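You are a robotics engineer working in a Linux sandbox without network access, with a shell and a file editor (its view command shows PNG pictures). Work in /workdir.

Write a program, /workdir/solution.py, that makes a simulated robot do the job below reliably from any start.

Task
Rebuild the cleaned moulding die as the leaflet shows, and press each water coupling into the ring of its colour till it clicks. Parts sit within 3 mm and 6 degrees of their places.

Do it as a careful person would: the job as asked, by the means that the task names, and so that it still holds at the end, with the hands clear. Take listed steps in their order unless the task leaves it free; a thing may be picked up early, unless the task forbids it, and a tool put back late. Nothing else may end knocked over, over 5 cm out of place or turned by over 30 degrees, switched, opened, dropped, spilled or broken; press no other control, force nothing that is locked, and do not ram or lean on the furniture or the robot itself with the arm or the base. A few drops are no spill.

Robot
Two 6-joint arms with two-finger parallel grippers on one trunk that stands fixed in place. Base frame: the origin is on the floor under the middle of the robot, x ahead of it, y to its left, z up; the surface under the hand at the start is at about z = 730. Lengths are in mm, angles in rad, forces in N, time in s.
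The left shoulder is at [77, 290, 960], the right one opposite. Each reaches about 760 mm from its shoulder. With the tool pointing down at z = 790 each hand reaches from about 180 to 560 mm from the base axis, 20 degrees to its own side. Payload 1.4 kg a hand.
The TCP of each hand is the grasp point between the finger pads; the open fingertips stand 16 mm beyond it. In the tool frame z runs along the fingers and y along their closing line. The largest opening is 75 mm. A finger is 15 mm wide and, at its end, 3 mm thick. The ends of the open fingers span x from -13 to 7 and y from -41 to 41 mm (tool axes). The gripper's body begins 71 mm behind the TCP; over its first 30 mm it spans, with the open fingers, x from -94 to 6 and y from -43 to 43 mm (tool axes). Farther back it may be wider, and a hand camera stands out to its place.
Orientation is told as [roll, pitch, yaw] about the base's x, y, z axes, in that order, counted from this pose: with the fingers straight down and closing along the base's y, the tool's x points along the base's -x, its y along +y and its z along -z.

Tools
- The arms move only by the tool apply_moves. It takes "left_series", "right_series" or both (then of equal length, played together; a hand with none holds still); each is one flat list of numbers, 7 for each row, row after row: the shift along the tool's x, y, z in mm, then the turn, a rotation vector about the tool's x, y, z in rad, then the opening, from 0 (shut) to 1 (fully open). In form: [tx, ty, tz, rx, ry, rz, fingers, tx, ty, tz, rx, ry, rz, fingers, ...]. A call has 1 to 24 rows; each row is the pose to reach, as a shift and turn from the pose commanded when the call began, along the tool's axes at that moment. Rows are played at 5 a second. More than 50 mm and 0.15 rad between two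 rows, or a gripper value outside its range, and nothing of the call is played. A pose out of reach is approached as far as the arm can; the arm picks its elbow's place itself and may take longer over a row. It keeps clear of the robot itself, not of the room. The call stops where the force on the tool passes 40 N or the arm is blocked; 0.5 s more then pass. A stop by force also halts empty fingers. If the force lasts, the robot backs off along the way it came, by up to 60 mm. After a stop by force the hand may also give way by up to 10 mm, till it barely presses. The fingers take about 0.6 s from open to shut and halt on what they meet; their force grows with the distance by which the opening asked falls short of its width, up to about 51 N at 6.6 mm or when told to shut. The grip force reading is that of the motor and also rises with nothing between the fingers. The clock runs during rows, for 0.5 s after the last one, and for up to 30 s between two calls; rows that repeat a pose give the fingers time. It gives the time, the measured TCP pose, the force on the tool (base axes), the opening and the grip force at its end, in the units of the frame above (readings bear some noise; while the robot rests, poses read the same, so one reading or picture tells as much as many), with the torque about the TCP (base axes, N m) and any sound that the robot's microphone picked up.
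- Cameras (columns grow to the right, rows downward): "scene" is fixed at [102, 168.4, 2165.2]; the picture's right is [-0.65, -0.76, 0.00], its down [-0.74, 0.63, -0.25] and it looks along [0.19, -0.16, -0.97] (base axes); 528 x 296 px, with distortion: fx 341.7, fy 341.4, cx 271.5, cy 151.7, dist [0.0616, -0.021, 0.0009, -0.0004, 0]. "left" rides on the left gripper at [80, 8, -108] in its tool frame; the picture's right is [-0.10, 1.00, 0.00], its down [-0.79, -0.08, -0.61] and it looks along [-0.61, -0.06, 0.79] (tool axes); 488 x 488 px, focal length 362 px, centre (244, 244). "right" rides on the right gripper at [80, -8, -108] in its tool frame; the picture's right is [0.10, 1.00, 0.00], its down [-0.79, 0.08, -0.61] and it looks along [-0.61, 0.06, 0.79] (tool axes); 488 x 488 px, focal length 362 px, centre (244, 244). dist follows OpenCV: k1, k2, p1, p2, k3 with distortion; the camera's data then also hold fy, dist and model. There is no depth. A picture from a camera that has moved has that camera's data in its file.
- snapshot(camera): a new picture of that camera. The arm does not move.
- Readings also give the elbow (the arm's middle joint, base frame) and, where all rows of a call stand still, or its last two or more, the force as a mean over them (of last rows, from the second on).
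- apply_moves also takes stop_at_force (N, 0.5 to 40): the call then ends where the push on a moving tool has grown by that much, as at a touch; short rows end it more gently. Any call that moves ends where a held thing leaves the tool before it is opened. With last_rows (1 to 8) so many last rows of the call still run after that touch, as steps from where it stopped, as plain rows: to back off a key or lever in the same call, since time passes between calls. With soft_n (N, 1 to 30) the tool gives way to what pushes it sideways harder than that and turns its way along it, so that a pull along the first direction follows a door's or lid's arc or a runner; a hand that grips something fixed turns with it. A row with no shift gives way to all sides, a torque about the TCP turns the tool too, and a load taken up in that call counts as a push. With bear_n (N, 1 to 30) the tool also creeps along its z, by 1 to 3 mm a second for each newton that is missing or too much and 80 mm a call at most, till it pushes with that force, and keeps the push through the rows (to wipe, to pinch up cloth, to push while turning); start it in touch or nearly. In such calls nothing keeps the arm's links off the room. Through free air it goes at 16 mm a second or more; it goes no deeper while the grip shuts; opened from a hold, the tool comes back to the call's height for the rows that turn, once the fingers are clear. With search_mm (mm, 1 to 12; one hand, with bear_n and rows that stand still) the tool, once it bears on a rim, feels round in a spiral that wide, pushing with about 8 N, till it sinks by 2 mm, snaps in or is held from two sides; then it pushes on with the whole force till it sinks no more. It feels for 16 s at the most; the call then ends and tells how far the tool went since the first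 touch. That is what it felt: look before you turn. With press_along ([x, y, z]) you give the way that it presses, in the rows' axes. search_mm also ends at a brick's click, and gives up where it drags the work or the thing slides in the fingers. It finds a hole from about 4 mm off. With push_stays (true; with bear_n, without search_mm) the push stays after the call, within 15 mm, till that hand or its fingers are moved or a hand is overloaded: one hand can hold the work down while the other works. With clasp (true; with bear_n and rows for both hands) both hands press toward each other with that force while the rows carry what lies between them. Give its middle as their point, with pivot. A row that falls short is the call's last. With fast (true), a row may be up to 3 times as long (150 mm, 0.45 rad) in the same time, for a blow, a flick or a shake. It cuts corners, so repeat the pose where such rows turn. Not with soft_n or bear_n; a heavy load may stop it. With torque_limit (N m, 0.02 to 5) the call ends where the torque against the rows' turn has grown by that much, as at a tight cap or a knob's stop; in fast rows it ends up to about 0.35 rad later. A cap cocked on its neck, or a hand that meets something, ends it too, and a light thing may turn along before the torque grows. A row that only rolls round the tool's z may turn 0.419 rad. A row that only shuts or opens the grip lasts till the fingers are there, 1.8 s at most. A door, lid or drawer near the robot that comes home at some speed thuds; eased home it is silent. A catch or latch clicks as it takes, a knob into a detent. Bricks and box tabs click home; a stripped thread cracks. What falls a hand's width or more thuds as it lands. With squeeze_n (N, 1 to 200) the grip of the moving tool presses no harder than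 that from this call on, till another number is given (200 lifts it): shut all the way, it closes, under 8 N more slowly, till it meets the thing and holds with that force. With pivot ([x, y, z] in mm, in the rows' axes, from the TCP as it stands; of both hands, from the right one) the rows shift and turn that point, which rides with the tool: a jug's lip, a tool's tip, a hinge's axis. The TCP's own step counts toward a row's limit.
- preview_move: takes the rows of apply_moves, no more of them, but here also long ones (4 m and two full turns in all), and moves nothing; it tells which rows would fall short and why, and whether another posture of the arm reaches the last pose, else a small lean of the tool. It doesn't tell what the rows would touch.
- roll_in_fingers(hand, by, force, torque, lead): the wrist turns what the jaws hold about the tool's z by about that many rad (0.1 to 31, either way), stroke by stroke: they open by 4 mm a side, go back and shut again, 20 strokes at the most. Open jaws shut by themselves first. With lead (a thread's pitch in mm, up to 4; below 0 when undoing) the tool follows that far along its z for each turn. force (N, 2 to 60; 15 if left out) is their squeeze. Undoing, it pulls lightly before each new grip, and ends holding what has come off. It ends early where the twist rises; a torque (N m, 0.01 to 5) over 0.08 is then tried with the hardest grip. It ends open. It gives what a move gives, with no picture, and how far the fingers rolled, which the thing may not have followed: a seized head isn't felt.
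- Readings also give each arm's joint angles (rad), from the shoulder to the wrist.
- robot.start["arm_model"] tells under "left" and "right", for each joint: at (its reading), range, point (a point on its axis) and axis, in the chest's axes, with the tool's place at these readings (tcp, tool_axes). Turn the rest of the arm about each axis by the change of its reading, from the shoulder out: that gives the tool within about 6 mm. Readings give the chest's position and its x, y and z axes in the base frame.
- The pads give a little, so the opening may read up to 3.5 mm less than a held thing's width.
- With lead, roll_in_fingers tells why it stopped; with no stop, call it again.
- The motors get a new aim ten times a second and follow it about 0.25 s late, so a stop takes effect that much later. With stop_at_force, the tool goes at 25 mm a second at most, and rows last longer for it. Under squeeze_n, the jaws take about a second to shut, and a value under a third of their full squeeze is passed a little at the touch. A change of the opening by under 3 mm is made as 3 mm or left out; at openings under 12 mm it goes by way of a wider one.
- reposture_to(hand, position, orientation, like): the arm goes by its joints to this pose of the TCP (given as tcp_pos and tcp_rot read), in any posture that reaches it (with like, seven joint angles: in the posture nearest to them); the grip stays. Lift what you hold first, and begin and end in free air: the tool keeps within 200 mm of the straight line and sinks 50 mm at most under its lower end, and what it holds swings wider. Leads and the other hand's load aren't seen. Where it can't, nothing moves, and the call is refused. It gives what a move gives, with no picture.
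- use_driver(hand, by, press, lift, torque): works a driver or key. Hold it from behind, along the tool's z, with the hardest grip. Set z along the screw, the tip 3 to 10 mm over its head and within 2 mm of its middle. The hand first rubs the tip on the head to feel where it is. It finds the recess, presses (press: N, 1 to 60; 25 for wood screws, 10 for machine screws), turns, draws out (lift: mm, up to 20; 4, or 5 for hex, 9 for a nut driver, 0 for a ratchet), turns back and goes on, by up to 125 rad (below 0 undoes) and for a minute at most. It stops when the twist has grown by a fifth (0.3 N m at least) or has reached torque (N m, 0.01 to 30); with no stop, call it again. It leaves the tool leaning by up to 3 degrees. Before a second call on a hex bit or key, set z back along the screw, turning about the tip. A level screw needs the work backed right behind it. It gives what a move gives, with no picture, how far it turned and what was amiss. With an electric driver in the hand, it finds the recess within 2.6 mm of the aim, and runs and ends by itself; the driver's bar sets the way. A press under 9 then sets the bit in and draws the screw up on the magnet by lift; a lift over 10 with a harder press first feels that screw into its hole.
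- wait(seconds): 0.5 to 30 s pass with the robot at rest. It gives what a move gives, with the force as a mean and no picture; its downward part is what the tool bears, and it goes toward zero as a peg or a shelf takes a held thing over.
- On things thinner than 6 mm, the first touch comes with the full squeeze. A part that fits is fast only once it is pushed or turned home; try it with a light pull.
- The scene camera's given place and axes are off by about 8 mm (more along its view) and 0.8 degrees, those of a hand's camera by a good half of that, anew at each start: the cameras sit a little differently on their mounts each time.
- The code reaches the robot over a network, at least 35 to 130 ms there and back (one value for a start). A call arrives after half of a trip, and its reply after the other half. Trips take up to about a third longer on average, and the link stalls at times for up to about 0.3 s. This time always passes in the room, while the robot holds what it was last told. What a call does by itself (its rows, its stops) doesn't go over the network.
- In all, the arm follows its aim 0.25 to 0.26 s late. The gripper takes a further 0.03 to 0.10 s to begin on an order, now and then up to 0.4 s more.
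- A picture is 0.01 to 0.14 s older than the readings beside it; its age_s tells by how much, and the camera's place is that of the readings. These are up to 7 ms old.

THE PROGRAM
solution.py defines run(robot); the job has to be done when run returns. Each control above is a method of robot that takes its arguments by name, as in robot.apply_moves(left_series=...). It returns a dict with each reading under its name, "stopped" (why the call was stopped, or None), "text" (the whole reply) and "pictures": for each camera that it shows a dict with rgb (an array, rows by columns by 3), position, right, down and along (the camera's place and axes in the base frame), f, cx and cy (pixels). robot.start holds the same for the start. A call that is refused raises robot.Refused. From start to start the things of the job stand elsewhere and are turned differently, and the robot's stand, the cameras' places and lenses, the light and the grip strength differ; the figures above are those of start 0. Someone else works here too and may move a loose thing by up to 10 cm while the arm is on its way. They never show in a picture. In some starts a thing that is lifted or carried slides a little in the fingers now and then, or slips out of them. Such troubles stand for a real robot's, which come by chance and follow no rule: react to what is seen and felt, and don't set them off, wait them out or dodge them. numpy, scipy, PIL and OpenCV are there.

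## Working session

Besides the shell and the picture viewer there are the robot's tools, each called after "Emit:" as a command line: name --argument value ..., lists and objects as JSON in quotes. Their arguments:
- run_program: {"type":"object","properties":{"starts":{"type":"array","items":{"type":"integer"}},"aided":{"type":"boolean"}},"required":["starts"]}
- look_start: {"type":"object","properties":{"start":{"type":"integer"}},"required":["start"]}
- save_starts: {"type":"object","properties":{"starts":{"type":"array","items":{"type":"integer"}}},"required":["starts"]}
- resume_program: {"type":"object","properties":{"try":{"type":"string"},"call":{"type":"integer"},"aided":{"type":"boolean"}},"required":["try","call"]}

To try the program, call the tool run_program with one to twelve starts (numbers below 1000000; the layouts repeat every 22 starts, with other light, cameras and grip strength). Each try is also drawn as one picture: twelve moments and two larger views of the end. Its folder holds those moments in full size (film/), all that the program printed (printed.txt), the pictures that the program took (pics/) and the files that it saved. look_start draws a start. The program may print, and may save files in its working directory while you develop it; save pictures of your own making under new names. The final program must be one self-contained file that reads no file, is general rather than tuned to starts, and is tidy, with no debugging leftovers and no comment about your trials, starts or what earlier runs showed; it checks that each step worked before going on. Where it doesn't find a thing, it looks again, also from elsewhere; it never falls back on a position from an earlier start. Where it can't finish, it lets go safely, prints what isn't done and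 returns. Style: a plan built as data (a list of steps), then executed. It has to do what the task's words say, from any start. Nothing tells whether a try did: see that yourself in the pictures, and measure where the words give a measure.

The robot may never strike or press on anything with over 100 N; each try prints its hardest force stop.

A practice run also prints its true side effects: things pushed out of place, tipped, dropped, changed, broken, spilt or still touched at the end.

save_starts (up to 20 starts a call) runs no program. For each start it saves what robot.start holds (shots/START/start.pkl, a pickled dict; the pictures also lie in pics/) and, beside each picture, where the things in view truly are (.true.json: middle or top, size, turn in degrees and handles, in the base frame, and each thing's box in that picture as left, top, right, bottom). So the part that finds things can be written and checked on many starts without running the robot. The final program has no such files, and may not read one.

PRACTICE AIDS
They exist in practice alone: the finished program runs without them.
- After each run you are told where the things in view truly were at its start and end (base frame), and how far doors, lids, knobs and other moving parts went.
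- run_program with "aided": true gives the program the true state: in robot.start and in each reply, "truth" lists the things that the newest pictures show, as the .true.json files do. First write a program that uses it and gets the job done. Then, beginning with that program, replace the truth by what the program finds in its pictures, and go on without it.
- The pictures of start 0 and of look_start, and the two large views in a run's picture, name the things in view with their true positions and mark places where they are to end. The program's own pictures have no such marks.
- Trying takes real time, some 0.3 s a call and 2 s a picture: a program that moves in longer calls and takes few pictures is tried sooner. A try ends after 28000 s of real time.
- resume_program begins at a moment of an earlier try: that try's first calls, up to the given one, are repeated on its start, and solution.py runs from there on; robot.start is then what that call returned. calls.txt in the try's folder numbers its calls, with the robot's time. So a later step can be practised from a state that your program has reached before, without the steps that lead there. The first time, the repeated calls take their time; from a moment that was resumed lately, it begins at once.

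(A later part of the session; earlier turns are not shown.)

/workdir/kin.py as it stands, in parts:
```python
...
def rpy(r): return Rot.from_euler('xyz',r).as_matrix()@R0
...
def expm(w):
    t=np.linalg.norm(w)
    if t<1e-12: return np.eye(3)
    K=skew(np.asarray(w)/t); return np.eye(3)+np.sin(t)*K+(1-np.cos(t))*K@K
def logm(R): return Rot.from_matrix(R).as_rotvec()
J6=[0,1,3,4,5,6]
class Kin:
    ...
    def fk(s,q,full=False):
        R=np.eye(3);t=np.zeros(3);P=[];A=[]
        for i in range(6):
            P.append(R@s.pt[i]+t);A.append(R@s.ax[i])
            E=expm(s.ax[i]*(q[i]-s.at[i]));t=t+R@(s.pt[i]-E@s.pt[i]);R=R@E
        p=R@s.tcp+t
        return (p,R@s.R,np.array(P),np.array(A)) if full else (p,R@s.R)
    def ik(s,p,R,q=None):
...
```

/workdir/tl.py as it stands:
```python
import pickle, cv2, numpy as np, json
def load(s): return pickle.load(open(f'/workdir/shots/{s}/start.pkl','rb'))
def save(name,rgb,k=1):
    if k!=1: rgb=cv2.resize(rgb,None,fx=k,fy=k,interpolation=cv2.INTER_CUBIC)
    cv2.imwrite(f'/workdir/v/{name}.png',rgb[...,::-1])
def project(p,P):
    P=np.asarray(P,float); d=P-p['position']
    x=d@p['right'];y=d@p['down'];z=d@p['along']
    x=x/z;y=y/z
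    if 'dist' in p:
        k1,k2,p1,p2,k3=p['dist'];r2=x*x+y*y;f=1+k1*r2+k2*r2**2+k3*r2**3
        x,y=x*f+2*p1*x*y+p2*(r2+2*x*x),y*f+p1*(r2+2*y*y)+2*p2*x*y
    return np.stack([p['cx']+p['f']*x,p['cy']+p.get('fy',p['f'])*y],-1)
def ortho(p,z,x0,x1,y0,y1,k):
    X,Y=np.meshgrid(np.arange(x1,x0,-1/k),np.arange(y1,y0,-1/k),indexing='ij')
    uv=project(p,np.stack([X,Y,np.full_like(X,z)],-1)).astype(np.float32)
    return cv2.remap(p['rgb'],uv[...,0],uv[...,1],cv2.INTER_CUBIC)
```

View /workdir/v/o.png

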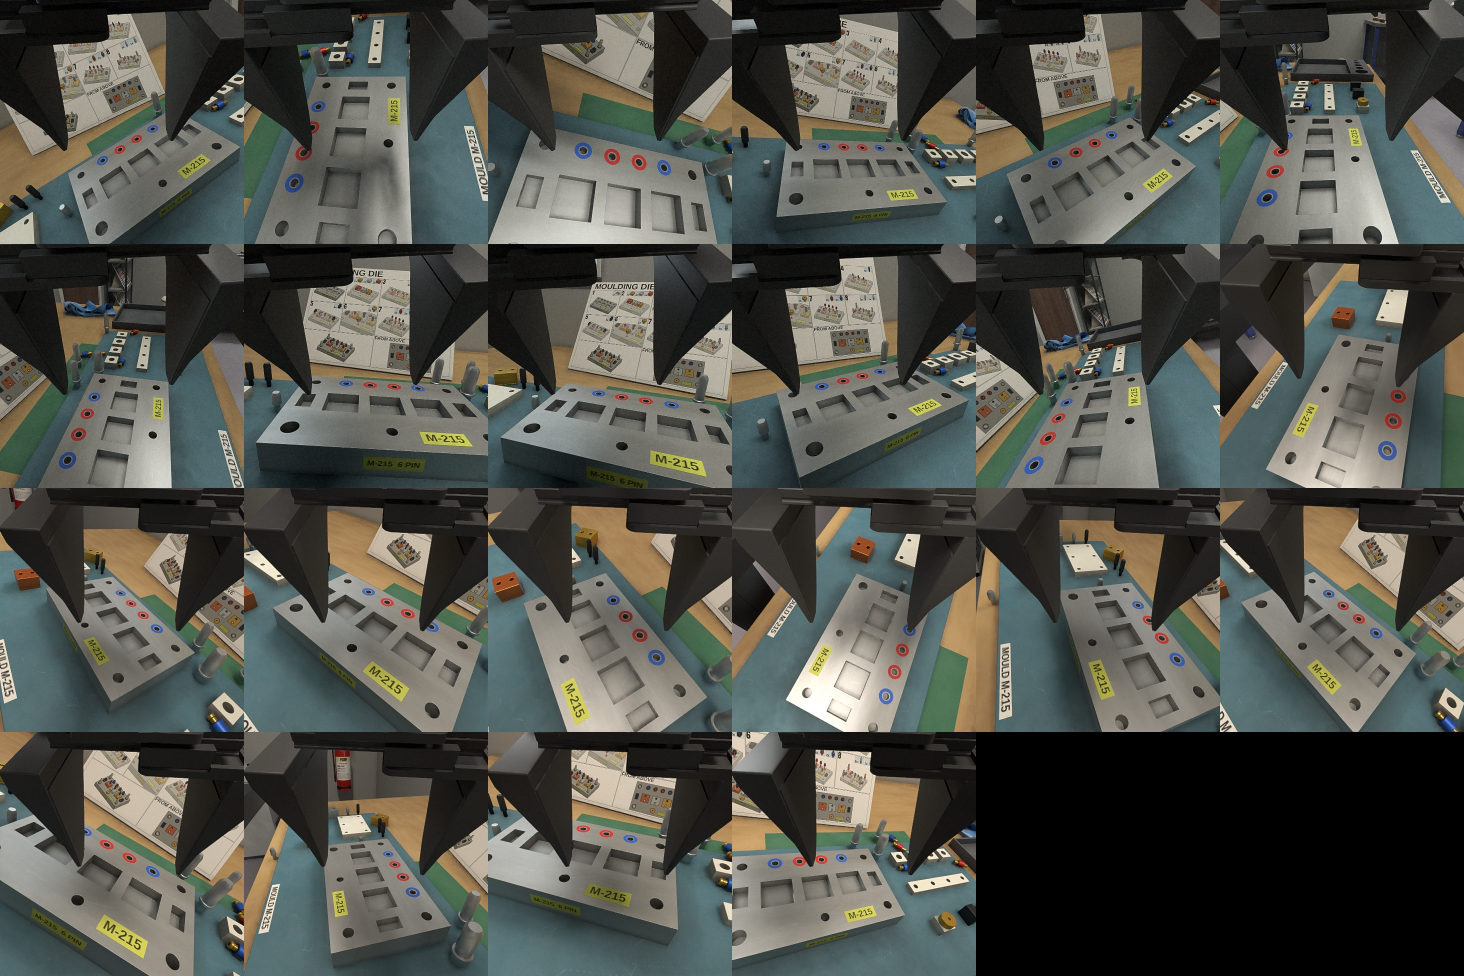

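```bash
cd /workdir; python3 -c "
from tl import *
log=pickle.load(open('runs/004_start0/log.pkl','rb'))
ims=[]
for i in (30,34,19,11):
    p=list(log[i][3]['pictures'].values())[0]
    ims.append(ortho(p,773,328,528,-180,120,2.5))
save('o',np.vstack([np.hstack(ims[:2]),np.hstack(ims[2:])]))
"
```

```text
(no output)
```

View /workdir/v/o.png

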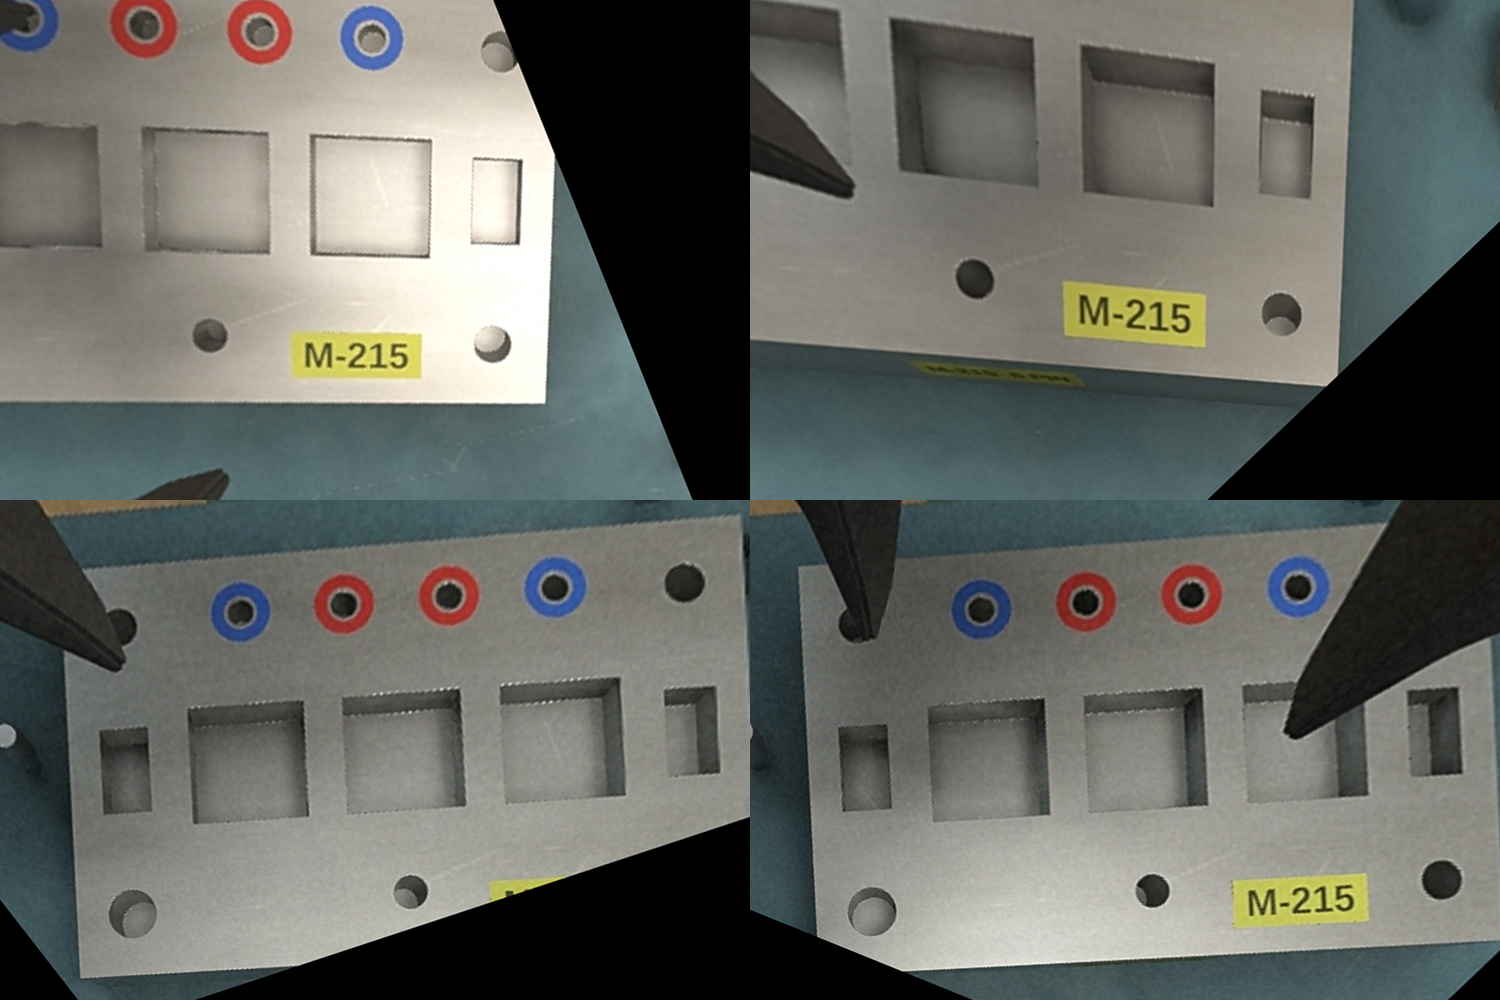

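```bash
cd /workdir; cat > cal1.py <<'E'
from kin import *; from tl import *
from scipy.optimize import least_squares
np.set_printoptions(precision=3,suppress=True,linewidth=170)
G0=dict(px=0,py=60,pw=45,lx=0,ly=108,lw=19,ll=33,rx=58,r1=20,r2=60,rr=11.5,rh=4.5,hx=58,hy=108,hr=7.3,tr=9.2,sx=-52,sr=6.4,bx=-60,by=-54,bw=48,bh=17,L=260,W=160)
def rect(cx,cy,a,b,n,m):
    P=[];T=[]
    for s in (-1,1):
        for t in (np.arange(m)+.5)/m-.5: P.append([cx+s*a/2,cy+t*b*.9,0]);T.append([0,1,0])
        for t in (np.arange(n)+.5)/n-.5: P.append([cx+t*a*.9,cy+s*b/2,0]);T.append([1,0,0])
    return np.array(P),np.array(T,float)
def circ(cx,cy,r,n):
    a=np.arange(n)*2*np.pi/n
    return np.c_[cx+r*np.cos(a),cy+r*np.sin(a),0*a],np.c_[-np.sin(a),np.cos(a),0*a]
def model(g):
    F=[rect(0,0,g['W'],g['L'],30,50)]+[rect(g['px'],k*g['py'],g['pw'],g['pw'],9,9) for k in (-1,0,1)]+[rect(g['lx'],k*g['ly'],g['ll'],g['lw'],7,4) for k in (-1,1)]
    for y in (g['r1'],g['r2']):
        for k in (-1,1): F+=[circ(g['rx'],k*y,g['rr'],20)]
    for a in (-1,1):
        for b in (-1,1): F+=[circ(a*g['hx'],b*g['hy'],g['tr'] if (a,b)==(-1,1) else g['hr'],14)]
    F+=[circ(g['sx'],0,g['sr'],14),rect(g['bx'],g['by'],g['bh'],g['bw'],4,10)]
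    return np.vstack([f[0] for f in F]),np.vstack([f[1] for f in F])
def pj(C,R,P,f=361.6,c=(244,244)):
    d=(P-C)@R; return np.array(c)+f*d[...,:2]/d[...,2:]
def camR(p):
    u,_,v=np.linalg.svd(np.c_[p['right'],p['down'],p['along']]);return u@v
def edges(img,uv,n,rng):
    s=np.arange(-rng-1,rng+1.01,.5);t=np.c_[-n[:,1],n[:,0]]
    prof=0
    for o in (-1,0,1):
        q=(uv[:,None]+n[:,None]*s[None,:,None]+o*t[:,None]).astype(np.float32)
        prof=prof+cv2.remap(img,q[...,0],q[...,1],cv2.INTER_LINEAR)/3
    g=np.linalg.norm(prof[:,2:]-prof[:,:-2],axis=-1);s=s[1:-1]
    k=np.argmax((np.sqrt(g)*np.exp(-.5*(s/(rng*1.0))**2))[:,1:-1],1)+1;i=np.arange(len(k))
    a,b,c=g[i,k-1],g[i,k],g[i,k+1]
    ok=(b>=a)&(b>=c)&(b>5)
    return s[k]+.5*.5*(a-c)/np.minimum(a-2*b+c,-1e-6),ok
def blobs(rgb):
    h=cv2.cvtColor(cv2.GaussianBlur(rgb,(0,0),.8),cv2.COLOR_RGB2HSV).astype(int);H,S,V=h[...,0],h[...,1],h[...,2];out=[]
    for k,m in (('b',(H>104)&(H<125)&(S>110)&(V>70)),('r',((H<6)|(H>172))&(S>120)&(V>80)),('y',(H>26)&(H<36)&(S>100)&(V>100))):
        n,l,st,c=cv2.connectedComponentsWithStats(m.astype(np.uint8))
        out+=[(k,c[i]) for i in range(1,n) if st[i,4]>50]
    return out
D=np.array([428,-30,773.])
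def fit(p,g):
    C0,Rc0=p['position']-D,camR(p);B=blobs(p['rgb'])
    M=[('b',[58,60]),('r',[58,20]),('r',[58,-20]),('b',[58,-60]),('y',[g['bx'],g['by']])]
    W=[]
    for k,c in B:
        d=Rc0@np.r_[(c-244)/361.6,1];W.append((C0-d*C0[2]/d[2])[:2])
    best=[]
    for i,(k,c) in enumerate(B):
      for km,m in M:
        if km!=k or np.linalg.norm(W[i]-m)>60: continue
        o=W[i]-m;pr=[]
        for km2,m2 in M:
            cand=[(np.linalg.norm(W[j]-o-m2),j) for j in range(len(B)) if B[j][0]==km2]
            if cand and min(cand)[0]<3+0.17*np.linalg.norm(np.subtract(m2,m)): pr.append((B[min(cand)[1]][1],m2))
        if len(pr)>len(best):best=pr
    if len(best)<3: return None
    pose=lambda x:(C0+x[:3],expm(x[3:])@Rc0)
    U=np.array([b[0] for b in best]);X=np.array([[*b[1],0] for b in best])
    x=least_squares(lambda x:np.r_[(pj(*pose(x),X)-U).ravel()/1.5,x[:3]/10,x[3:]/.05],np.zeros(6),loss='soft_l1').x
    img=cv2.GaussianBlur(p['rgb'].astype(np.float32),(0,0),.7);P,T=model(g)
    dark=cv2.dilate((cv2.morphologyEx((img.max(-1)<75).astype(np.uint8),cv2.MORPH_OPEN,np.ones((1,1)))),np.ones((1,1)))
    for rng in (12,8,5,3,2,2):
        uv=pj(*pose(x),P);t=pj(*pose(x),P+T*.1)-uv;t/=np.linalg.norm(t,axis=1)[:,None];n=np.c_[t[:,1],-t[:,0]]
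        s,ok=edges(img,uv,n,rng);ok&=(uv>4).all(1)&(uv<484).all(1);E=uv+n*s[:,None]
        x=least_squares(lambda x:np.r_[((pj(*pose(x),P[ok])-E[ok])*n[ok]).sum(1),x[:3]/10,x[3:]/.05],x,loss='cauchy',f_scale=rng/5).x
    r=((pj(*pose(x),P)-E)*n).sum(1);ok&=np.abs(r)<1.5
    return pose(x),E,n,ok,np.median(np.abs(r[ok])),x
if __name__=='__main__':
    log=pickle.load(open('runs/004_start0/log.pkl','rb'));g=dict(G0)
    for it in range(3):
        F=[(i,fit(list(l[3]['pictures'].values())[0],g)) for i,l in enumerate(log)];F=[(i,f) for i,f in F if f and f[3].sum()>200]
        print(len(F),[(i,f[3].sum(),round(f[4],2)) for i,f in F] if it==2 else '')
        keys=[k for k in g if k not in('L','W','rh')]
        def res(z):
            gg=dict(g);gg.update(zip(keys,z[:len(keys)]));P,T=model(gg);f,cx,cy=z[len(keys):len(keys)+3];out=[]
            for j,(i,ft) in enumerate(F):
                (C,R),E,n,ok=ft[:4];x=z[len(keys)+3+6*j:][:6]
                out.append(((pj(C+x[:3],expm(x[3:])@R,P[ok],f,(cx,cy))-E[ok])*n[ok]).sum(1))
            return np.concatenate(out)
        z=least_squares(res,np.r_[[g[k] for k in keys],361.6,244,244,np.zeros(6*len(F))],loss='cauchy',f_scale=.3,x_scale='jac',max_nfev=8).x
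        g.update(zip(keys,z[:len(keys)]));print({k:round(float(v),2) for k,v in g.items()},z[len(keys):len(keys)+3],np.median(np.abs(res(z))))
    pickle.dump((g,F),open('cal1.pkl','wb'))
E
time python3 cal1.py 2>&1 | sed 's/np.int64//g;s/np.float64//g'
```

```text
27 
{'px': -0.05, 'py': 60.0, 'pw': 45.05, 'lx': -0.0, 'ly': 107.98, 'lw': 19.04, 'll': 32.94, 'rx': 58.36, 'r1': 20.02, 'r2': 60.09, 'rr': 11.2, 'rh': 4.5, 'hx': 56.15, 'hy': 108.01, 'hr': 7.05, 'tr': 9.07, 'sx': -55.97, 'sr': 5.5, 'bx': -60.37, 'by': -54.04, 'bw': 47.62, 'bh': 17.33, 'L': 260.0, 'W': 160.0} [361.578 243.98  243.992] 0.09254358711941704
27 
{'px': -0.06, 'py': 59.99, 'pw': 45.07, 'lx': -0.01, 'ly': 107.96, 'lw': 19.04, 'll': 32.91, 'rx': 58.27, 'r1': 20.03, 'r2': 60.07, 'rr': 11.25, 'rh': 4.5, 'hx': 56.02, 'hy': 108.0, 'hr': 7.17, 'tr': 9.24, 'sx': -54.15, 'sr': 5.86, 'bx': -61.33, 'by': -53.99, 'bw': 47.48, 'bh': 19.19, 'L': 260.0, 'W': 160.0} [361.613 243.98  244.005] 0.08682922052817872
27 [(0, (414), (0.07)), (1, (431), (0.07)), (2, (347), (0.09)), (3, (298), (0.09)), (4, (311), (0.11)), (5, (341), (0.09)), (6, (413), (0.11)), (7, (375), (0.08)), (8, (395), (0.08)), (9, (353), (0.07)), (10, (348), (0.09)), (11, (380), (0.1)), (12, (335), (0.08)), (13, (398), (0.1)), (14, (396), (0.11)), (15, (294), (0.1)), (16, (396), (0.1)), (17, (328), (0.12)), (18, (404), (0.08)), (19, (371), (0.08)), (20, (335), (0.09)), (21, (395), (0.1)), (22, (335), (0.14)), (28, (356), (0.07)), (35, (390), (0.08)), (37, (401), (0.07)), (42, (394), (0.07))]
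{'px': -0.07, 'py': 59.99, 'pw': 45.06, 'lx': -0.01, 'ly': 107.95, 'lw': 19.03, 'll': 32.91, 'rx': 58.26, 'r1': 20.01, 'r2': 60.07, 'rr': 11.26, 'rh': 4.5, 'hx': 55.99, 'hy': 107.98, 'hr': 7.17, 'tr': 9.31, 'sx': -54.03, 'sr': 6.24, 'bx': -61.06, 'by': -53.45, 'bw': 46.38, 'bh': 18.6, 'L': 260.0, 'W': 160.0} [361.649 243.867 243.97 ] 0.0820987686258428
real	0m11.751s
user	0m13.590s
sys	0m0.595s
```

```bash
cd /workdir; sed -i "s/hx=58,hy=108,hr=7.3,tr=9.2,sx=-52,sr=6.4,bx=-60,by=-54,bw=48,bh=17/hx=56,hy=108,hr=7.2,tr=9.3,sx=-54,sr=6.3,bx=-61,by=-54,bw=48,bh=18/; s/(H>26)&(H<36)&(S>100)/(H>22)\&(H<36)\&(S>100)/; s/(H<6)|(H>172)/(H<7)|(H>172)/; s/(H>104)&(H<125)&(S>110)/(H>104)\&(H<125)\&(S>85)/" cal1.py; python3 cal1.py 2>&1 | sed 's/np.int64//g;s/np.float64//g' | tail -2
cat > cal2.py <<'E'
from cal1 import *
log=pickle.load(open('runs/004_start0/log.pkl','rb'));g,F=pickle.load(open('cal1.pkl','rb'));st=load(0)
def grav(k,q):
    p,R,P,A=k.fk(q,True)
    ms=[(1.47,(P[1]+P[2])/2,1),(0.98,(P[2]+P[3])/2,2),(0.47,(P[3]+P[4])/2,3),(0.4,P[5],4),(0.7,p+R@[-35,0,-100],5)]
    return np.array([sum(m*9.81e-3*np.cross(c-P[j],[0,0,-1])@A[j] for m,c,i in ms if i>=j) for j in range(6)])
for side in ('left','right'):
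    k=Kin(st,side);S=[];prev=k.at
    for i,l in enumerate(log):
        if l[1]!=side: continue
        q=np.array(l[2][side+'_joint angles'])[J6];dq=q-prev;prev=q
        f=dict(F).get(i)
        if f is None: continue
        p=list(l[3]['pictures'].values())[0];tp,tR=np.array(l[2][side+'_tcp_pos']),rpy(l[2][side+'_tcp_rot'])
        qq=k.ik(tp,tR,q)[0]
        S.append(dict(i=i,q=qq,sg=np.sign(dq),C=f[0][0]+D,R=f[0][1],tau=grav(k,qq),mp=tR.T@(p['position']-tp),mR=tR.T@camR(p),e=f[5],qc=k.ik(l[4],l[5],q)[0]))
    print(side,'mount',np.mean([s['mp'] for s in S],0),np.std([s['mp'] for s in S],0),S[0]['mR'])
    mp=np.mean([s['mp'] for s in S],0);mR=S[0]['mR']
    for name,use in (('off',[1,0,0,0]),('off+sag',[1,1,0,0]),('off+sag+back',[1,1,1,0]),('off+sag+gback',[1,1,0,1]),('all',[1,1,1,1])):
        def res(z,pr=True):
            out=[]
            for s in S:
                q=s['q']+z[:6]+use[1]*z[6:12]*s['tau']+use[2]*z[12:18]*s['sg']+use[3]*z[27:33]*np.tanh(s['tau']/.1)
                p,R=k.fk(q);C=p+R@(mp+z[18:21])+z[24:27];Rc=R@expm(z[21:24])@mR
                out.append(np.r_[C-s['C'],200*logm(Rc@s['R'].T)])
            if not pr: return np.array(out)
            return np.r_[np.ravel(out),z[:6]/.05*.3,z[6:18]/.03*.3,z[18:21]/4*.3,z[21:24]/.01*.3,z[24:27]/3*.3,z[27:]/.03*.3]
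        z=least_squares(res,np.zeros(33),loss='soft_l1').x;r=res(z,False)
        print(name,'rms',np.sqrt((r**2).mean(0)),'\n  off',np.degrees(z[:6]),'sag',np.degrees(z[6:12]),'back',np.degrees(z[12:18]),'\n  gback',np.degrees(z[27:]),'mount',z[18:21],np.degrees(z[21:24]),'base',z[24:27])
E
python3 cal2.py
```

```text
26 [(0, (402), (0.06)), (1, (421), (0.06)), (2, (359), (0.09)), (3, (296), (0.09)), (4, (311), (0.1)), (5, (337), (0.08)), (6, (408), (0.1)), (7, (367), (0.07)), (8, (388), (0.08)), (9, (349), (0.07)), (10, (343), (0.08)), (11, (379), (0.09)), (12, (338), (0.07)), (13, (379), (0.1)), (14, (378), (0.1)), (15, (303), (0.09)), (16, (376), (0.09)), (17, (312), (0.1)), (18, (415), (0.09)), (19, (358), (0.08)), (20, (322), (0.08)), (21, (398), (0.09)), (22, (323), (0.13)), (28, (353), (0.07)), (35, (387), (0.08)), (42, (381), (0.07))]
{'px': -0.06, 'py': 60.0, 'pw': 45.06, 'lx': -0.0, 'ly': 107.97, 'lw': 19.03, 'll': 32.91, 'rx': 58.25, 'r1': 20.0, 'r2': 60.05, 'rr': 11.28, 'rh': 4.5, 'hx': 55.98, 'hy': 107.99, 'hr': 7.17, 'tr': 9.33, 'sx': -54.0, 'sr': 6.26, 'bx': 1238.55, 'by': 95.05, 'bw': -250.57, 'bh': -2580.81, 'L': 260.0, 'W': 160.0} [361.513 243.596 243.494] 0.08076190927529964
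left mount [  79.594    7.769 -106.925] [0.324 0.515 0.227] [[-0.099 -0.787 -0.609]
 [ 0.995 -0.077 -0.062]
 [ 0.002 -0.612  0.791]]
off rms [0.642 0.592 0.79  0.342 0.417 0.597] 
  off [ 0.032 -0.174  0.659  1.417  0.883 -2.761] sag [-0. -0. -0.  0. -0.  0.] back [-0. -0. -0. -0.  0. -0.] 
  gback [0. 0. 0. 0. 0. 0.] mount [-6.24  -3.679  6.7  ] [-0.459 -0.209  0.249] base [ 7.387 -3.307 -1.073]
off+sag rms [0.62  0.57  0.734 0.339 0.317 0.59 ] 
  off [ 0.052 -0.38   1.733  1.644  0.9   -2.731] sag [ 0.     0.008 -0.257  0.526  0.107  1.54 ] back [ 0.  0.  0.  0.  0. -0.] 
  gback [0. 0. 0. 0. 0. 0.] mount [-6.155 -3.703  6.956] [-0.441 -0.226  0.249] base [ 7.651 -3.345 -2.902]
off+sag+back rms [0.591 0.541 0.709 0.325 0.319 0.523] 
  off [ 0.072 -0.261  1.344  1.658  0.896 -2.719] sag [ 0.     0.01  -0.211  0.472 -0.144 -0.389] back [-0.063 -0.04   0.003  0.022 -0.063 -0.078] 
  gback [0. 0. 0. 0. 0. 0.] mount [-6.141 -3.711  6.182] [-0.448 -0.234  0.249] base [ 7.509 -3.049 -3.322]
off+sag+gback rms [0.63  0.546 0.725 0.299 0.286 0.579] 
  off [ 0.068 -0.223  1.44   1.415  0.911 -2.706] sag [-0.     0.004 -0.295  0.401 -0.929  0.018] back [ 0.  0.  0. -0.  0.  0.] 
  gback [-0.    -0.08   0.515  0.268  0.217  0.224] mount [-6.177 -3.746  7.006] [-0.425 -0.237  0.25 ] base [ 7.675 -3.187 -2.605]
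all rms [0.603 0.525 0.696 0.271 0.279 0.508] 
  off [ 0.086 -0.103  1.207  1.336  0.915 -2.698] sag [-0.     0.002 -0.259  0.337 -1.032 -0.027] back [-0.065 -0.045 -0.006  0.025 -0.047 -0.086] 
  gback [-0.    -0.037  0.432  0.328  0.199 -0.134] mount [-6.185 -3.774  6.13 ] [-0.424 -0.233  0.25 ] base [ 7.479 -2.854 -2.967]
right mount [  81.015   -7.367 -108.098] [1.483 0.828 0.782] [[ 0.1   -0.787 -0.609]
 [ 0.995  0.078  0.063]
 [-0.002 -0.612  0.79 ]]
off rms [0.213 1.172 0.702 0.838 1.322 0.233] 
  off [-0.872  2.683 -1.721  9.216 -1.845 -2.031] sag [ 0.  0. -0.  0.  0. -0.] back [ 0.  0. -0.  0. -0. -0.] 
  gback [0. 0. 0. 0. 0. 0.] mount [0.184 4.964 4.956] [-0.147  0.641 -0.292] base [29.168 -7.633  3.731]
off+sag rms [0.115 0.463 1.123 0.274 0.718 0.235] 
  off [-1.777  4.651 -8.395 10.583 -1.861 -3.013] sag [ 0.    -0.102  0.713  3.642  0.139 -0.094] back [ 0.  0. -0. -0. -0.  0.] 
  gback [0. 0. 0. 0. 0. 0.] mount [0.086 3.625 9.495] [-0.062  0.373 -0.275] base [22.301 -3.487  1.783]
off+sag+back rms [0.064 0.115 0.142 0.095 0.041 0.143] 
  off [-2.774  6.133  1.028 10.509 -1.907 -4.019] sag [ 0.    -0.184 -1.247  5.973 -0.41  -0.601] back [-0.09   0.086  0.633  0.413 -0.228  0.024] 
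  gback [0. 0. 0. 0. 0. 0.] mount [-1.147  2.595 10.51 ] [-0.132  0.377 -0.262] base [15.022  1.402  1.767]
off+sag+gback rms [0.052 0.47  1.12  0.253 0.586 0.223] 
  off [-1.844  3.695 -6.946 11.223 -1.76  -3.056] sag [-0.    -0.116  0.821  4.731 -0.093 -0.009] back [-0. -0. -0.  0. -0.  0.] 
  gback [ 0.     1.271 -2.161 -1.054  0.086 -0.094] mount [0.021 3.865 9.511] [-0.205  0.375 -0.286] base [21.567 -3.487  2.362]
all rms [0.092 0.106 0.14  0.093 0.048 0.053] 
  off [-2.615  4.203  1.551  8.411 -2.259 -3.917] sag [-0.    -0.16  -1.318  2.453 -0.075 -0.156] back [-0.155  0.092  0.642  0.32  -0.339  0.093] 
  gback [-0.     1.427  0.554  2.867 -0.22  -1.615] mount [-1.931  2.049  8.714] [ 0.26   0.424 -0.232] base [15.846  0.514  1.327]
```

```bash
cd /workdir; python3 - <<'E'
import re
s=open('cal1.py').read()
a=s.index("    best=[]\n");b=s.index("    img=cv2.GaussianBlur(p['rgb'].astype")
s=s[:a]+'''    best=[];bs=0;Wc=[complex(*w) for w in W]
    cand=[(i,j) for i in range(len(B)) for j in range(5) if M[j][0]==B[i][0] and abs(Wc[i]-complex(*M[j][1]))<110]
    for i,j in cand:
      for i2,j2 in cand:
        if j2<=j or i==i2: continue
        a=(Wc[i2]-Wc[i])/(complex(*M[j2][1])-complex(*M[j][1]))
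        if abs(a-1)>.4: continue
        pr=[];sc=0
        for j3 in range(5):
            e=Wc[i]+a*(complex(*M[j3][1])-complex(*M[j][1]));c=[(abs(Wc[i3]-e),i3) for i3,jj in cand if jj==j3]
            tol=30 if 4 in (j3,j2) else 9
            if c and min(c)[0]<tol: pr.append((B[min(c)[1]][1],M[j3][1]));sc+=1-min(c)[0]/tol/3
        sc-=abs(a-1)
        if sc>bs:best,bs=pr,sc
    if len(best)<3: return None
    pose=lambda x:(C0+x[:3],expm(x[3:])@Rc0)
    U=np.array([b[0] for b in best]);X=np.array([[*b[1],0] for b in best])
    x=least_squares(lambda x:np.r_[(pj(*pose(x),X)-U).ravel()/1.5,x[:3]/10,x[3:]/.05],np.zeros(6),loss='soft_l1').x
'''+s[b:]
s=s.replace("('L','W','rh')","('L','W','rh','bx','by','bw','bh')").replace('range(3):','range(2):').replace('it==2','it==1')
open('cal1.py','w').write(s)
s=open('cal2.py').read()
s=s.replace("qq=k.ik(tp,tR,q)[0]","mp,mR=MT[side];tR=camR(p)@mR.T;tp=p['position']-tR@mp;qq=k.ik(tp,tR,q)[0]")
s=s.replace("for side in ('left','right'):","""MT={}
for side in ('left','right'):
    p=st['pictures'][side];tR=rpy(st[side+'_tcp_rot']);MT[side]=tR.T@(p['position']-st[side+'_tcp_pos']),tR.T@camR(p)
for side in ('left','right'):""").replace("('off+sag+back',[1,1,1,0]),('off+sag+gback',[1,1,0,1]),","")
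s+="    print(np.array([s['e'] for s in S])[::4]*[1,1,1,57,57,57])\n"
open('cal2.py','w').write(s)
E
python3 cal1.py 2>&1 | sed 's/np.int64//g;s/np.float64//g' | tail -2; python3 cal2.py
```

```text
35 [(0, (418), (0.06)), (1, (446), (0.07)), (2, (368), (0.09)), (3, (309), (0.09)), (4, (311), (0.1)), (5, (337), (0.08)), (6, (413), (0.1)), (7, (382), (0.08)), (8, (392), (0.08)), (9, (365), (0.07)), (10, (358), (0.09)), (11, (396), (0.09)), (12, (346), (0.07)), (13, (401), (0.09)), (14, (406), (0.11)), (15, (322), (0.1)), (16, (388), (0.09)), (17, (331), (0.11)), (18, (423), (0.1)), (19, (366), (0.08)), (20, (340), (0.09)), (21, (403), (0.1)), (22, (328), (0.12)), (25, (396), (0.07)), (27, (386), (0.13)), (28, (363), (0.06)), (29, (424), (0.07)), (30, (384), (0.08)), (33, (366), (0.08)), (34, (416), (0.06)), (35, (405), (0.08)), (37, (426), (0.06)), (38, (403), (0.09)), (39, (353), (0.12)), (42, (395), (0.08))]
{'px': -0.06, 'py': 59.99, 'pw': 45.06, 'lx': -0.02, 'ly': 107.97, 'lw': 19.04, 'll': 32.92, 'rx': 58.25, 'r1': 20.01, 'r2': 60.06, 'rr': 11.26, 'rh': 4.5, 'hx': 55.98, 'hy': 107.99, 'hr': 7.2, 'tr': 9.29, 'sx': -54.02, 'sr': 6.26, 'bx': -61.0, 'by': -54.0, 'bw': 48.0, 'bh': 18.0, 'L': 260.0, 'W': 160.0} [361.223 243.574 243.369] 0.08208658467959795
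left mount [  79.118    7.662 -107.291] [0. 0. 0.] [[-0.097 -0.787 -0.609]
 [ 0.995 -0.076 -0.06 ]
 [ 0.001 -0.612  0.791]]
off rms [0.604 0.566 0.815 0.351 0.417 0.597] 
  off [ 0.066 -0.154  0.715  1.331  0.978 -2.868] sag [-0. -0.  0. -0.  0. -0.] back [ 0.  0. -0. -0.  0. -0.] 
  gback [0. 0. 0. 0. 0. 0.] mount [-6.485 -3.776  8.009] [-0.369 -0.181  0.256] base [ 6.617 -2.817  0.495]
off+sag rms [0.595 0.536 0.738 0.335 0.317 0.581] 
  off [ 0.09  -0.33   2.022  1.553  1.    -2.831] sag [-0.     0.006 -0.302  0.542  0.051  2.413] back [ 0. -0. -0. -0. -0. -0.] 
  gback [0. 0. 0. 0. 0. 0.] mount [-6.383 -3.814  8.273] [-0.347 -0.191  0.256] base [ 6.883 -2.805 -1.318]
all rms [0.529 0.452 0.702 0.273 0.265 0.505] 
  off [ 0.13  -0.017  1.45   1.24   1.01  -2.795] sag [ 0.    -0.004 -0.312  0.329 -0.866 -0.022] back [-0.09  -0.065 -0.037  0.008 -0.045 -0.096] 
  gback [ 0.    -0.006  0.518  0.312  0.162 -0.041] mount [-6.481 -3.932  7.067] [-0.334 -0.205  0.259] base [ 6.683 -2.207 -1.555]
[[11.952  2.2   -4.765  3.471  0.389 -2.719]
 [ 8.331 -0.124 -8.3    1.716  0.063 -2.911]
 [ 9.98  -1.658 -5.492  2.742 -0.171 -2.645]
 [ 6.782 -5.839 -3.684  2.035 -0.193 -2.467]
 [12.818  9.851 -7.42   4.309  0.469 -2.162]
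 [ 7.056 -5.637 -2.466  2.824 -0.67  -1.958]]
right mount [  80.584   -9.338 -107.653] [0. 0. 0.] [[ 0.098 -0.788 -0.608]
 [ 0.995  0.078  0.06 ]
 [ 0.001 -0.611  0.791]]
off rms [3.203 0.72  3.453 1.329 2.594 0.455] 
  off [-0.303  0.929 -0.364 10.02  -2.165 -1.588] sag [-0. -0. -0. -0.  0. -0.] back [-0. -0.  0. -0. -0. -0.] 
  gback [0. 0. 0. 0. 0. 0.] mount [2.584 4.907 3.992] [-0.061  0.249 -0.279] base [38.552 -5.322 -5.191]
off+sag rms [3.272 0.659 3.624 0.78  2.617 0.431] 
  off [-0.274  0.48   1.871 10.1   -2.143 -1.554] sag [ 0.     0.015 -0.379  0.086  1.681  1.313] back [ 0.  0. -0.  0.  0. -0.] 
  gback [0. 0. 0. 0. 0. 0.] mount [2.646 4.847 4.127] [-0.099  0.266 -0.276] base [39.632 -4.646 -6.019]
all rms [3.257 0.378 3.805 0.479 2.722 0.328] 
  off [-0.336  0.52   2.62   9.123 -2.187 -1.599] sag [-0.     0.001 -0.653 -0.44   4.531 -0.038] back [-0.12  -0.05  -0.007 -0.07  -0.07  -0.097] 
  gback [ 0.     0.187  0.921  0.858 -0.562 -0.39 ] mount [1.996 4.7   3.126] [-0.008  0.351 -0.27 ] base [38.88  -4.758 -5.528]
[[ 18.693 -21.496  -9.486  -4.779   9.018   1.541]
 [ 15.678 -12.966   0.294  -2.989  10.145   2.354]
 [ 14.652 -14.298   8.415  -3.239   9.781   1.845]
 [ 20.241 -21.838  -1.628  -6.472   9.151   1.446]]
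```

```bash
cd /workdir; cat > cal3.py <<'E'
from cal1 import *
import sys
log=pickle.load(open('runs/004_start0/log.pkl','rb'));g,F=pickle.load(open('cal1.pkl','rb'));st=load(0)
def grav(k,q):
    p,R,P,A=k.fk(q,True)
    ms=[(1.47,(P[1]+P[2])/2,1),(0.98,(P[2]+P[3])/2,2),(0.47,(P[3]+P[4])/2,3),(0.4,P[5],4),(0.7,p+R@[-35,0,-100],5)]
    return np.array([sum(m*9.81e-3*np.cross(c-P[j],[0,0,-1])@A[j] for m,c,i in ms if i>=j) for j in range(6)])
for side in ('left','right'):
    p=st['pictures'][side];tR=rpy(st[side+'_tcp_rot']);mp,mR=tR.T@(p['position']-st[side+'_tcp_pos']),tR.T@camR(p)
    k=Kin(st,side);S=[];prev=k.at
    for i,l in enumerate(log):
        if l[1]!=side: continue
        q=np.array(l[2][side+'_joint angles'])[J6];dq=q-prev;prev=q
        f=dict(F).get(i)
        if f is None: continue
        p=list(l[3]['pictures'].values())[0];tR=camR(p)@mR.T;tp=p['position']-tR@mp;qq=k.ik(tp,tR,q)[0]
        S.append(dict(i=i,q=qq,sg=np.sign(dq),C=f[0][0]+D,R=f[0][1],tau=grav(k,qq),dq=qq-q,age=p['age_s']))
    for name in ('off','off gain','off sag','off back','off brot','off link','off sag back brot gain link'):
        u=lambda n:n in name.split()
        def res(z,pr=True):
            out=[];k2=Kin(st,side);k2.pt=k.pt+u('link')*z[36:54].reshape(6,3)
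            for s in S:
                q=s['q']+z[:6]+u('sag')*z[6:12]*s['tau']+u('back')*z[12:18]*s['sg']+u('gain')*z[27:33]*(s['q']-k.at)
                p,R=k2.fk(q);B=expm(z[33:36]*u('brot'));p=B@(p-D)+D;R=B@R;C=p+R@(mp+z[18:21])+z[24:27];Rc=R@expm(z[21:24])@mR
                out.append(np.r_[C-s['C'],200*logm(Rc@s['R'].T)])
            if not pr: return np.array(out)
            return np.r_[np.ravel(out),z[:6]/.15*.3,z[6:18]/.03*.3,z[18:21]/8*.3,z[21:24]/.01*.3,z[24:27]/30*.3,z[27:36]/.03*.3,z[36:]/3*.3]
        z=least_squares(res,np.zeros(54),loss='soft_l1',f_scale=.5).x;r=res(z,False)
        print(side,name,'med',np.median(np.abs(r),0),'\n  off',np.degrees(z[:6]),'mount',z[18:21],np.degrees(z[21:24]),'base',z[24:27])
    print('sag',np.degrees(z[6:12]),'back',np.degrees(z[12:18]),'gain',z[27:33],'brot',np.degrees(z[33:36]),z[36:])
    print(np.c_[[s['i'] for s in S],r,[s['age'] for s in S],[1000*np.abs(s['dq']).max() for s in S]].round(2))
E
python3 cal3.py
```

```text
left off med [0.375 0.49  0.678 0.269 0.29  0.515] 
  off [ 0.039 -0.182  0.766  1.313  0.982 -3.1  ] mount [-6.431 -4.168  8.056] [-0.359 -0.183  0.053] base [ 6.641 -3.052  0.643]
left off gain med [0.406 0.346 0.56  0.235 0.151 0.401] 
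  off [ 0.058 -0.061  0.206  1.667  1.012 -3.068] mount [-6.078 -4.234  9.726] [-0.344 -0.13   0.054] base [ 5.993 -1.972  1.144]
left off sag med [0.464 0.435 0.667 0.254 0.167 0.506] 
  off [ 0.056 -0.401  2.086  1.538  1.006 -3.072] mount [-6.344 -4.179  8.305] [-0.336 -0.186  0.053] base [ 6.869 -3.13  -1.314]
left off back med [0.257 0.282 0.598 0.199 0.173 0.412] 
  off [ 0.103  0.02   0.441  1.438  0.962 -3.04 ] mount [-6.451 -4.177  7.095] [-0.387 -0.212  0.053] base [ 6.484 -2.387 -0.369]
left off brot med [0.369 0.26  0.17  0.259 0.238 0.31 ] 
  off [-0.084  0.207  0.616  1.167  0.392 -2.936] mount [-6.514 -3.839  8.315] [-0.318 -0.17   0.049] base [ 7.337 -1.147  2.884]
left off link med [0.296 0.329 0.241 0.247 0.303 0.512] 
  off [-0.046  0.684 -0.465  1.683  0.962 -3.16 ] mount [-6.855 -5.766 10.834] [-0.349 -0.188  0.067] base [2.253 1.155 2.988]
left off sag back brot gain link med [0.144 0.208 0.102 0.116 0.144 0.133] 
  off [-0.097  0.97  -0.133  1.324  0.381 -2.88 ] mount [-6.921 -4.065 10.885] [-0.32  -0.184  0.051] base [ 7.172 -0.578 10.391]
sag [-0.     0.037  0.001  0.779  0.962  1.342] back [-0.121 -0.044 -0.019  0.002 -0.086 -0.033] gain [ 0.006  0.003  0.002  0.004  0.003 -0.   ] brot [-0.103 -1.12  -0.122] [-1.586  0.88  -0.     1.533 -0.885 -0.19  -1.23   0.718  0.301 -0.215  0.127  0.004 -0.072 -0.11   1.194  0.746 -0.167  0.003]
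[[ 0.    0.63  0.35  0.24 -0.13 -0.04  0.18  0.04  2.35]
 [ 1.   -0.57 -0.22  0.09  0.08  0.17 -0.28  0.04  2.14]
 [ 2.    0.08  0.23 -0.13  0.26 -0.14  0.    0.05  2.3 ]
 [ 3.    0.24  0.27  0.51  0.18  0.09 -0.1   0.05  4.44]
 [ 4.    0.17 -0.   -0.07  0.09 -0.2   0.27  0.03  0.68]
 [ 5.   -0.23 -0.06 -0.12 -0.22 -0.5  -0.04  0.04  1.1 ]
 [ 6.   -0.37 -0.26  0.1   0.16 -0.05  0.19  0.03  5.68]
 [ 7.   -0.18 -0.14 -0.06  0.1   0.08 -0.09  0.02  2.46]
 [ 8.   -0.09 -0.13  0.13 -0.12  0.39 -0.41  0.03  2.41]
 [ 9.    0.44  0.09 -0.07 -0.06  0.01  0.61  0.02  2.82]
 [10.   -0.14 -0.4  -0.15 -0.14 -0.27 -0.26  0.02  2.5 ]
 [11.   -0.11  0.03 -0.18 -0.25  0.34  0.05  0.02  1.06]
 [12.   -0.14 -0.12 -0.13 -0.12 -0.28  0.01  0.04  3.05]
 [13.   -0.01 -0.66  0.06 -0.09  0.09 -0.53  0.03  3.19]
 [14.    0.04 -0.05  0.02  0.23 -0.1   0.05  0.03  3.63]
 [15.    0.16  0.24 -0.05 -0.32  0.16  0.23  0.05  3.36]
 [16.    0.02 -0.1  -0.04  0.04 -0.23 -0.24  0.05  3.26]
 [17.    0.04  0.46  0.48  0.45  0.32  0.06  0.05  4.24]
 [18.    0.15  0.21 -0.07  0.03  0.14  0.07  0.04  2.06]
 [19.    0.14  0.18 -0.1  -0.09  0.09  0.16  0.03  3.26]
 [20.    0.03  0.21 -0.26 -0.1  -0.15  0.04  0.05  3.09]
 [21.   -0.23 -0.25  0.07  0.02 -0.05 -0.08  0.03  2.21]]
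right off med [0.375 0.559 0.648 0.312 0.42  0.472] 
  off [-0.24   0.765 -0.329 10.125 -2.186 -1.749] mount [2.604 5.369 3.436] [-0.039  0.243 -0.065] base [39.314 -5.306 -6.536]
right off gain med [0.202 0.49  0.65  0.556 0.582 0.166] 
  off [ 0.042  0.041  0.308  9.865 -2.159 -1.597] mount [2.646 5.321 0.682] [-0.067  0.172 -0.064] base [ 42.818  -3.045 -10.869]
right off sag med [0.32  0.47  0.736 0.329 0.445 0.269] 
  off [-0.271  0.198  2.209 10.446 -2.176 -1.776] mount [2.657 5.29  3.236] [-0.084  0.237 -0.065] base [40.469 -4.053 -9.099]
right off back med [0.341 0.365 0.649 0.321 0.243 0.137] 
  off [-0.323  0.721 -0.239  9.939 -2.239 -1.805] mount [2.157 5.213 2.696] [ 0.022  0.403 -0.064] base [38.907 -4.975 -6.798]
right off brot med [0.279 0.443 0.98  0.252 0.757 0.279] 
  off [-0.675  0.139 -0.655 10.296 -1.798 -1.726] mount [2.533 5.362 2.642] [-0.045  0.209 -0.065] base [ 33.036  -2.706 -13.861]
right off link med [0.296 0.504 0.706 0.31  0.633 0.454] 
  off [ 0.184 -1.338  4.681  7.183 -2.222 -1.359] mount [ 2.538  2.712 -1.416] [ 0.036  0.255 -0.037] base [44.421  7.431 -1.573]
right off sag back brot gain link med [0.246 0.41  0.465 0.195 0.417 0.307] 
  off [-0.251  1.622  4.4    9.776 -1.481 -1.259] mount [ 2.253  3.402 -4.296] [-0.053  0.37  -0.044] base [39.529 16.158 -4.726]
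sag [-0.    -0.363 -0.267 -1.118  0.058  0.156] back [-0.134 -0.19  -0.279 -0.234 -0.126 -0.156] gain [ 0.005  0.062  0.017  0.014 -0.025  0.001] brot [ 1.197 -0.393  0.159] [10.782  0.207  0.    -2.719  1.984  2.202  3.096 -2.223 -2.65  -3.676  2.571  4.004 -0.454 -0.583 -4.744 -0.752 -2.234  0.014]
[[22.    0.25 -0.72 -0.55 -1.51  1.5  -0.41  0.05 23.59]
 [25.    0.01 -0.67 -1.14  0.14  0.02  0.1   0.04  2.97]
 [27.    5.49  0.54  7.35  0.79 -6.26  0.9   0.02 29.63]
 [28.   -0.28  1.65  0.06 -0.13  0.21  0.31  0.03 22.22]
 [29.    0.57  1.84  1.16  0.29 -0.26 -0.56  0.02  3.92]
 [30.   -0.22 -0.03 -0.31  0.18  0.08 -0.06  0.03 19.1 ]
 [33.    0.57  0.18  0.17 -0.1  -1.53  0.01  0.04  9.13]
 [34.   -0.08  0.41  0.7   0.53 -0.72  0.12  0.03  3.38]
 [35.   -1.2  -0.27 -1.63 -0.62  0.94 -0.4   0.04  3.33]
 [37.    0.09 -0.81  0.15 -0.17 -0.99  0.15  0.02  8.84]
 [38.   -1.55 -0.28 -0.47  0.04  0.36 -0.69  0.04  6.84]
 [39.   -0.07  0.02 -0.04 -0.19  0.07  0.05  0.05  8.1 ]
 [42.   -0.04 -0.08  0.26 -0.21  0.42  0.48  0.05 11.91]]
```

```bash
cd /workdir; cat > stiff.py <<'E'
from kin import *; from tl import *
np.set_printoptions(precision=3,suppress=True,linewidth=170)
log=pickle.load(open('runs/004_start0/log.pkl','rb'));st=load(0)
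print(log[3][2]['text']); print(log[3][2].keys())
for side in ('left','right'):
    k=Kin(st,side);X=[];Y=[];SG=[];prev=k.at
    for l in log:
        if l[1]!=side: continue
        r=l[2];q=np.array(r[side+'_joint angles'])[J6];qc=k.ik(l[4],l[5],q)[0]
        p,R,P,A=k.fk(q,True);J=np.vstack([np.cross(A,p-P).T/1000,A.T])
        Y.append(J.T@np.r_[r[side+'_wrist_force'],r[side+'_ft_torque']]);X.append(qc-q);SG.append(np.sign(q-prev));prev=q
    X=np.array(X);Y=np.array(Y);SG=np.array(SG)
    print(np.c_[X*1000*SG,Y*SG][:12].round(2))
    print('K',[np.median(-Y[:,j]/X[:,j]).round(1) for j in range(6)],'fric',np.median(X*SG,0)*1000)
E
python3 stiff.py
```

```text
time: 7.7
left_tcp_pos: [374.7, -11.7, 885.3]
left_tcp_rot: [0.276, -0.527, -0.967]
left_wrist_force: [1.4, -1.8, 0.4]
left_ft_torque: [-0.01, 0.0, 0.01]
left_finger_gap: 75.0
left_grip_force: 0.2
left_joint angles: [0.874, 0.398, 0.0, 1.798, 0.398, 1.799, -0.082]
left_elbow: [138.2, 206.1, 1203.1]
right_tcp_pos: [246.3, -479.8, 965.6]
right_tcp_rot: [-0.005, 0.005, 0.005]
right_wrist_force: [0.4, 0.4, 0.1]
right_ft_torque: [0.02, 0.02, -0.01]
right_finger_gap: 75.0
right_grip_force: 0.0
right_joint angles: [-0.658, 0.079, 0.0, 1.801, 1.262, 1.578, -0.663]
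right_elbow: [92.0, -325.0, 1222.9]
left joints allow a turn about the tool's z of: [1.92, -2.094]
chest position: [-0.2, -0.1, 960.0]
chest axes: [[1.0, 0.0, 0.0], [0.0, 1.0, 0.0], [0.0, 0.0, 1.0]]
dict_keys(['stopped', 'text', 'time', 'left_tcp_pos', 'left_tcp_rot', 'left_wrist_force', 'left_ft_torque', 'left_finger_gap', 'left_grip_force', 'left_joint angles', 'left_elbow', 'right_tcp_pos', 'right_tcp_rot', 'right_wrist_force', 'right_ft_torque', 'right_finger_gap', 'right_grip_force', 'right_joint angles', 'right_elbow', "left joints allow a turn about the tool's z of", 'chest position', 'chest axes', 'truth', 'pictures'])
[[ 3.84 16.46 21.65 -7.38  4.79  3.88 -0.23 -0.05 -0.11 -0.16  0.07 -0.05]
 [ 8.04 17.63 21.7  16.21 13.08 11.55 -0.1   0.06 -0.31  0.34 -0.02 -0.08]
 [ 1.88  5.48 -7.35 -2.67  5.76  3.97 -0.06 -0.34  0.61 -0.44  0.05 -0.06]
 [ 4.72 11.09  6.73  8.75  7.26  3.77  0.12  0.35 -0.86  0.55 -0.05  0.02]
 [ 1.53 16.3  13.08 12.49 10.63  3.3  -0.64  0.38 -0.65  0.54  0.07 -0.1 ]
 [ 0.92 17.5   7.08  4.03  3.91  6.14 -0.34  0.56 -0.61  0.28  0.21  0.06]
 [ 1.21 12.05 12.88 10.33  5.46  7.81  0.25  0.17 -0.53  0.33 -0.12 -0.03]
 [ 3.27 17.08 16.09  9.94  2.84  7.57 -0.33  0.25 -0.62  0.47  0.1   0.04]
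 [ 0.74 14.35 16.43  3.76  5.05  3.28 -0.09  0.04  0.26 -0.29  0.03 -0.05]
 [-1.89 18.27 16.9   1.61  3.91  2.76  0.25 -0.24 -0.16 -0.31 -0.09 -0.01]
 [ 2.22  3.64 -8.42 10.87  9.03  7.    0.4  -0.15 -0.29 -0.37 -0.16  0.08]
 [ 2.9  10.35  7.86  6.73  4.93  7.68 -0.13 -0.15 -0.01  0.14 -0.01 -0.02]]
K [np.float64(23.7), np.float64(-2.5), np.float64(36.7), np.float64(-32.4), np.float64(1.1), np.float64(3.4)] fric [ 2.779 13.939 11.671  7.616  6.549  4.854]
[[  5.96  11.05  -2.52  17.86   7.07   8.45  -0.52  -0.16  -0.46   0.63  -0.17  -0.09]
 [  5.86  11.75   6.8    9.51   8.24   2.5   -0.12   0.2   -0.72   0.46   0.06   0.04]
 [  5.63  10.36   7.16  10.52  10.46   5.41  -0.23  -0.03  -0.08  -0.08   0.12  -0.  ]
 [  6.52  10.23   7.42   4.53   9.28   1.18  -0.01  -0.22   0.06   0.08   0.    -0.04]
 [  5.43  10.89   8.27  10.56   9.17   2.99  -0.11  -0.    -0.27   0.2   -0.01  -0.04]
 [  1.52  13.13  13.7  201.4    4.76   2.22  -0.81   0.95  -0.75   0.1    0.07   0.13]
 [  5.44   5.35   7.35   3.41  10.17   7.31  -0.11   0.12  -0.69   0.67   0.01  -0.02]
 [  2.03  18.06  12.7    7.95   5.61  11.43  -0.23   0.2   -0.47   0.29   0.11   0.02]
 [  4.67  10.61  11.24   6.69   8.23   6.09  -0.48   0.19  -0.62   0.54   0.06  -0.09]
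 [  7.84  11.34   3.04   2.15   6.38   6.42  -0.14   0.17  -0.71   0.46   0.06  -0.02]
 [  4.11  -6.04   2.28  -3.21   7.82   8.55  -0.25   0.42  -0.48   0.16   0.07  -0.05]
 [  7.39  -8.74   9.19   0.69  11.76   6.21   0.08   0.07   0.1   -0.08  -0.05   0.02]]
K [np.float64(20.5), np.float64(-4.4), np.float64(38.6), np.float64(-21.2), np.float64(-3.1), np.float64(3.4)] fric [ 5.014 11.545  7.252  7.886  6.763  6.056]
```

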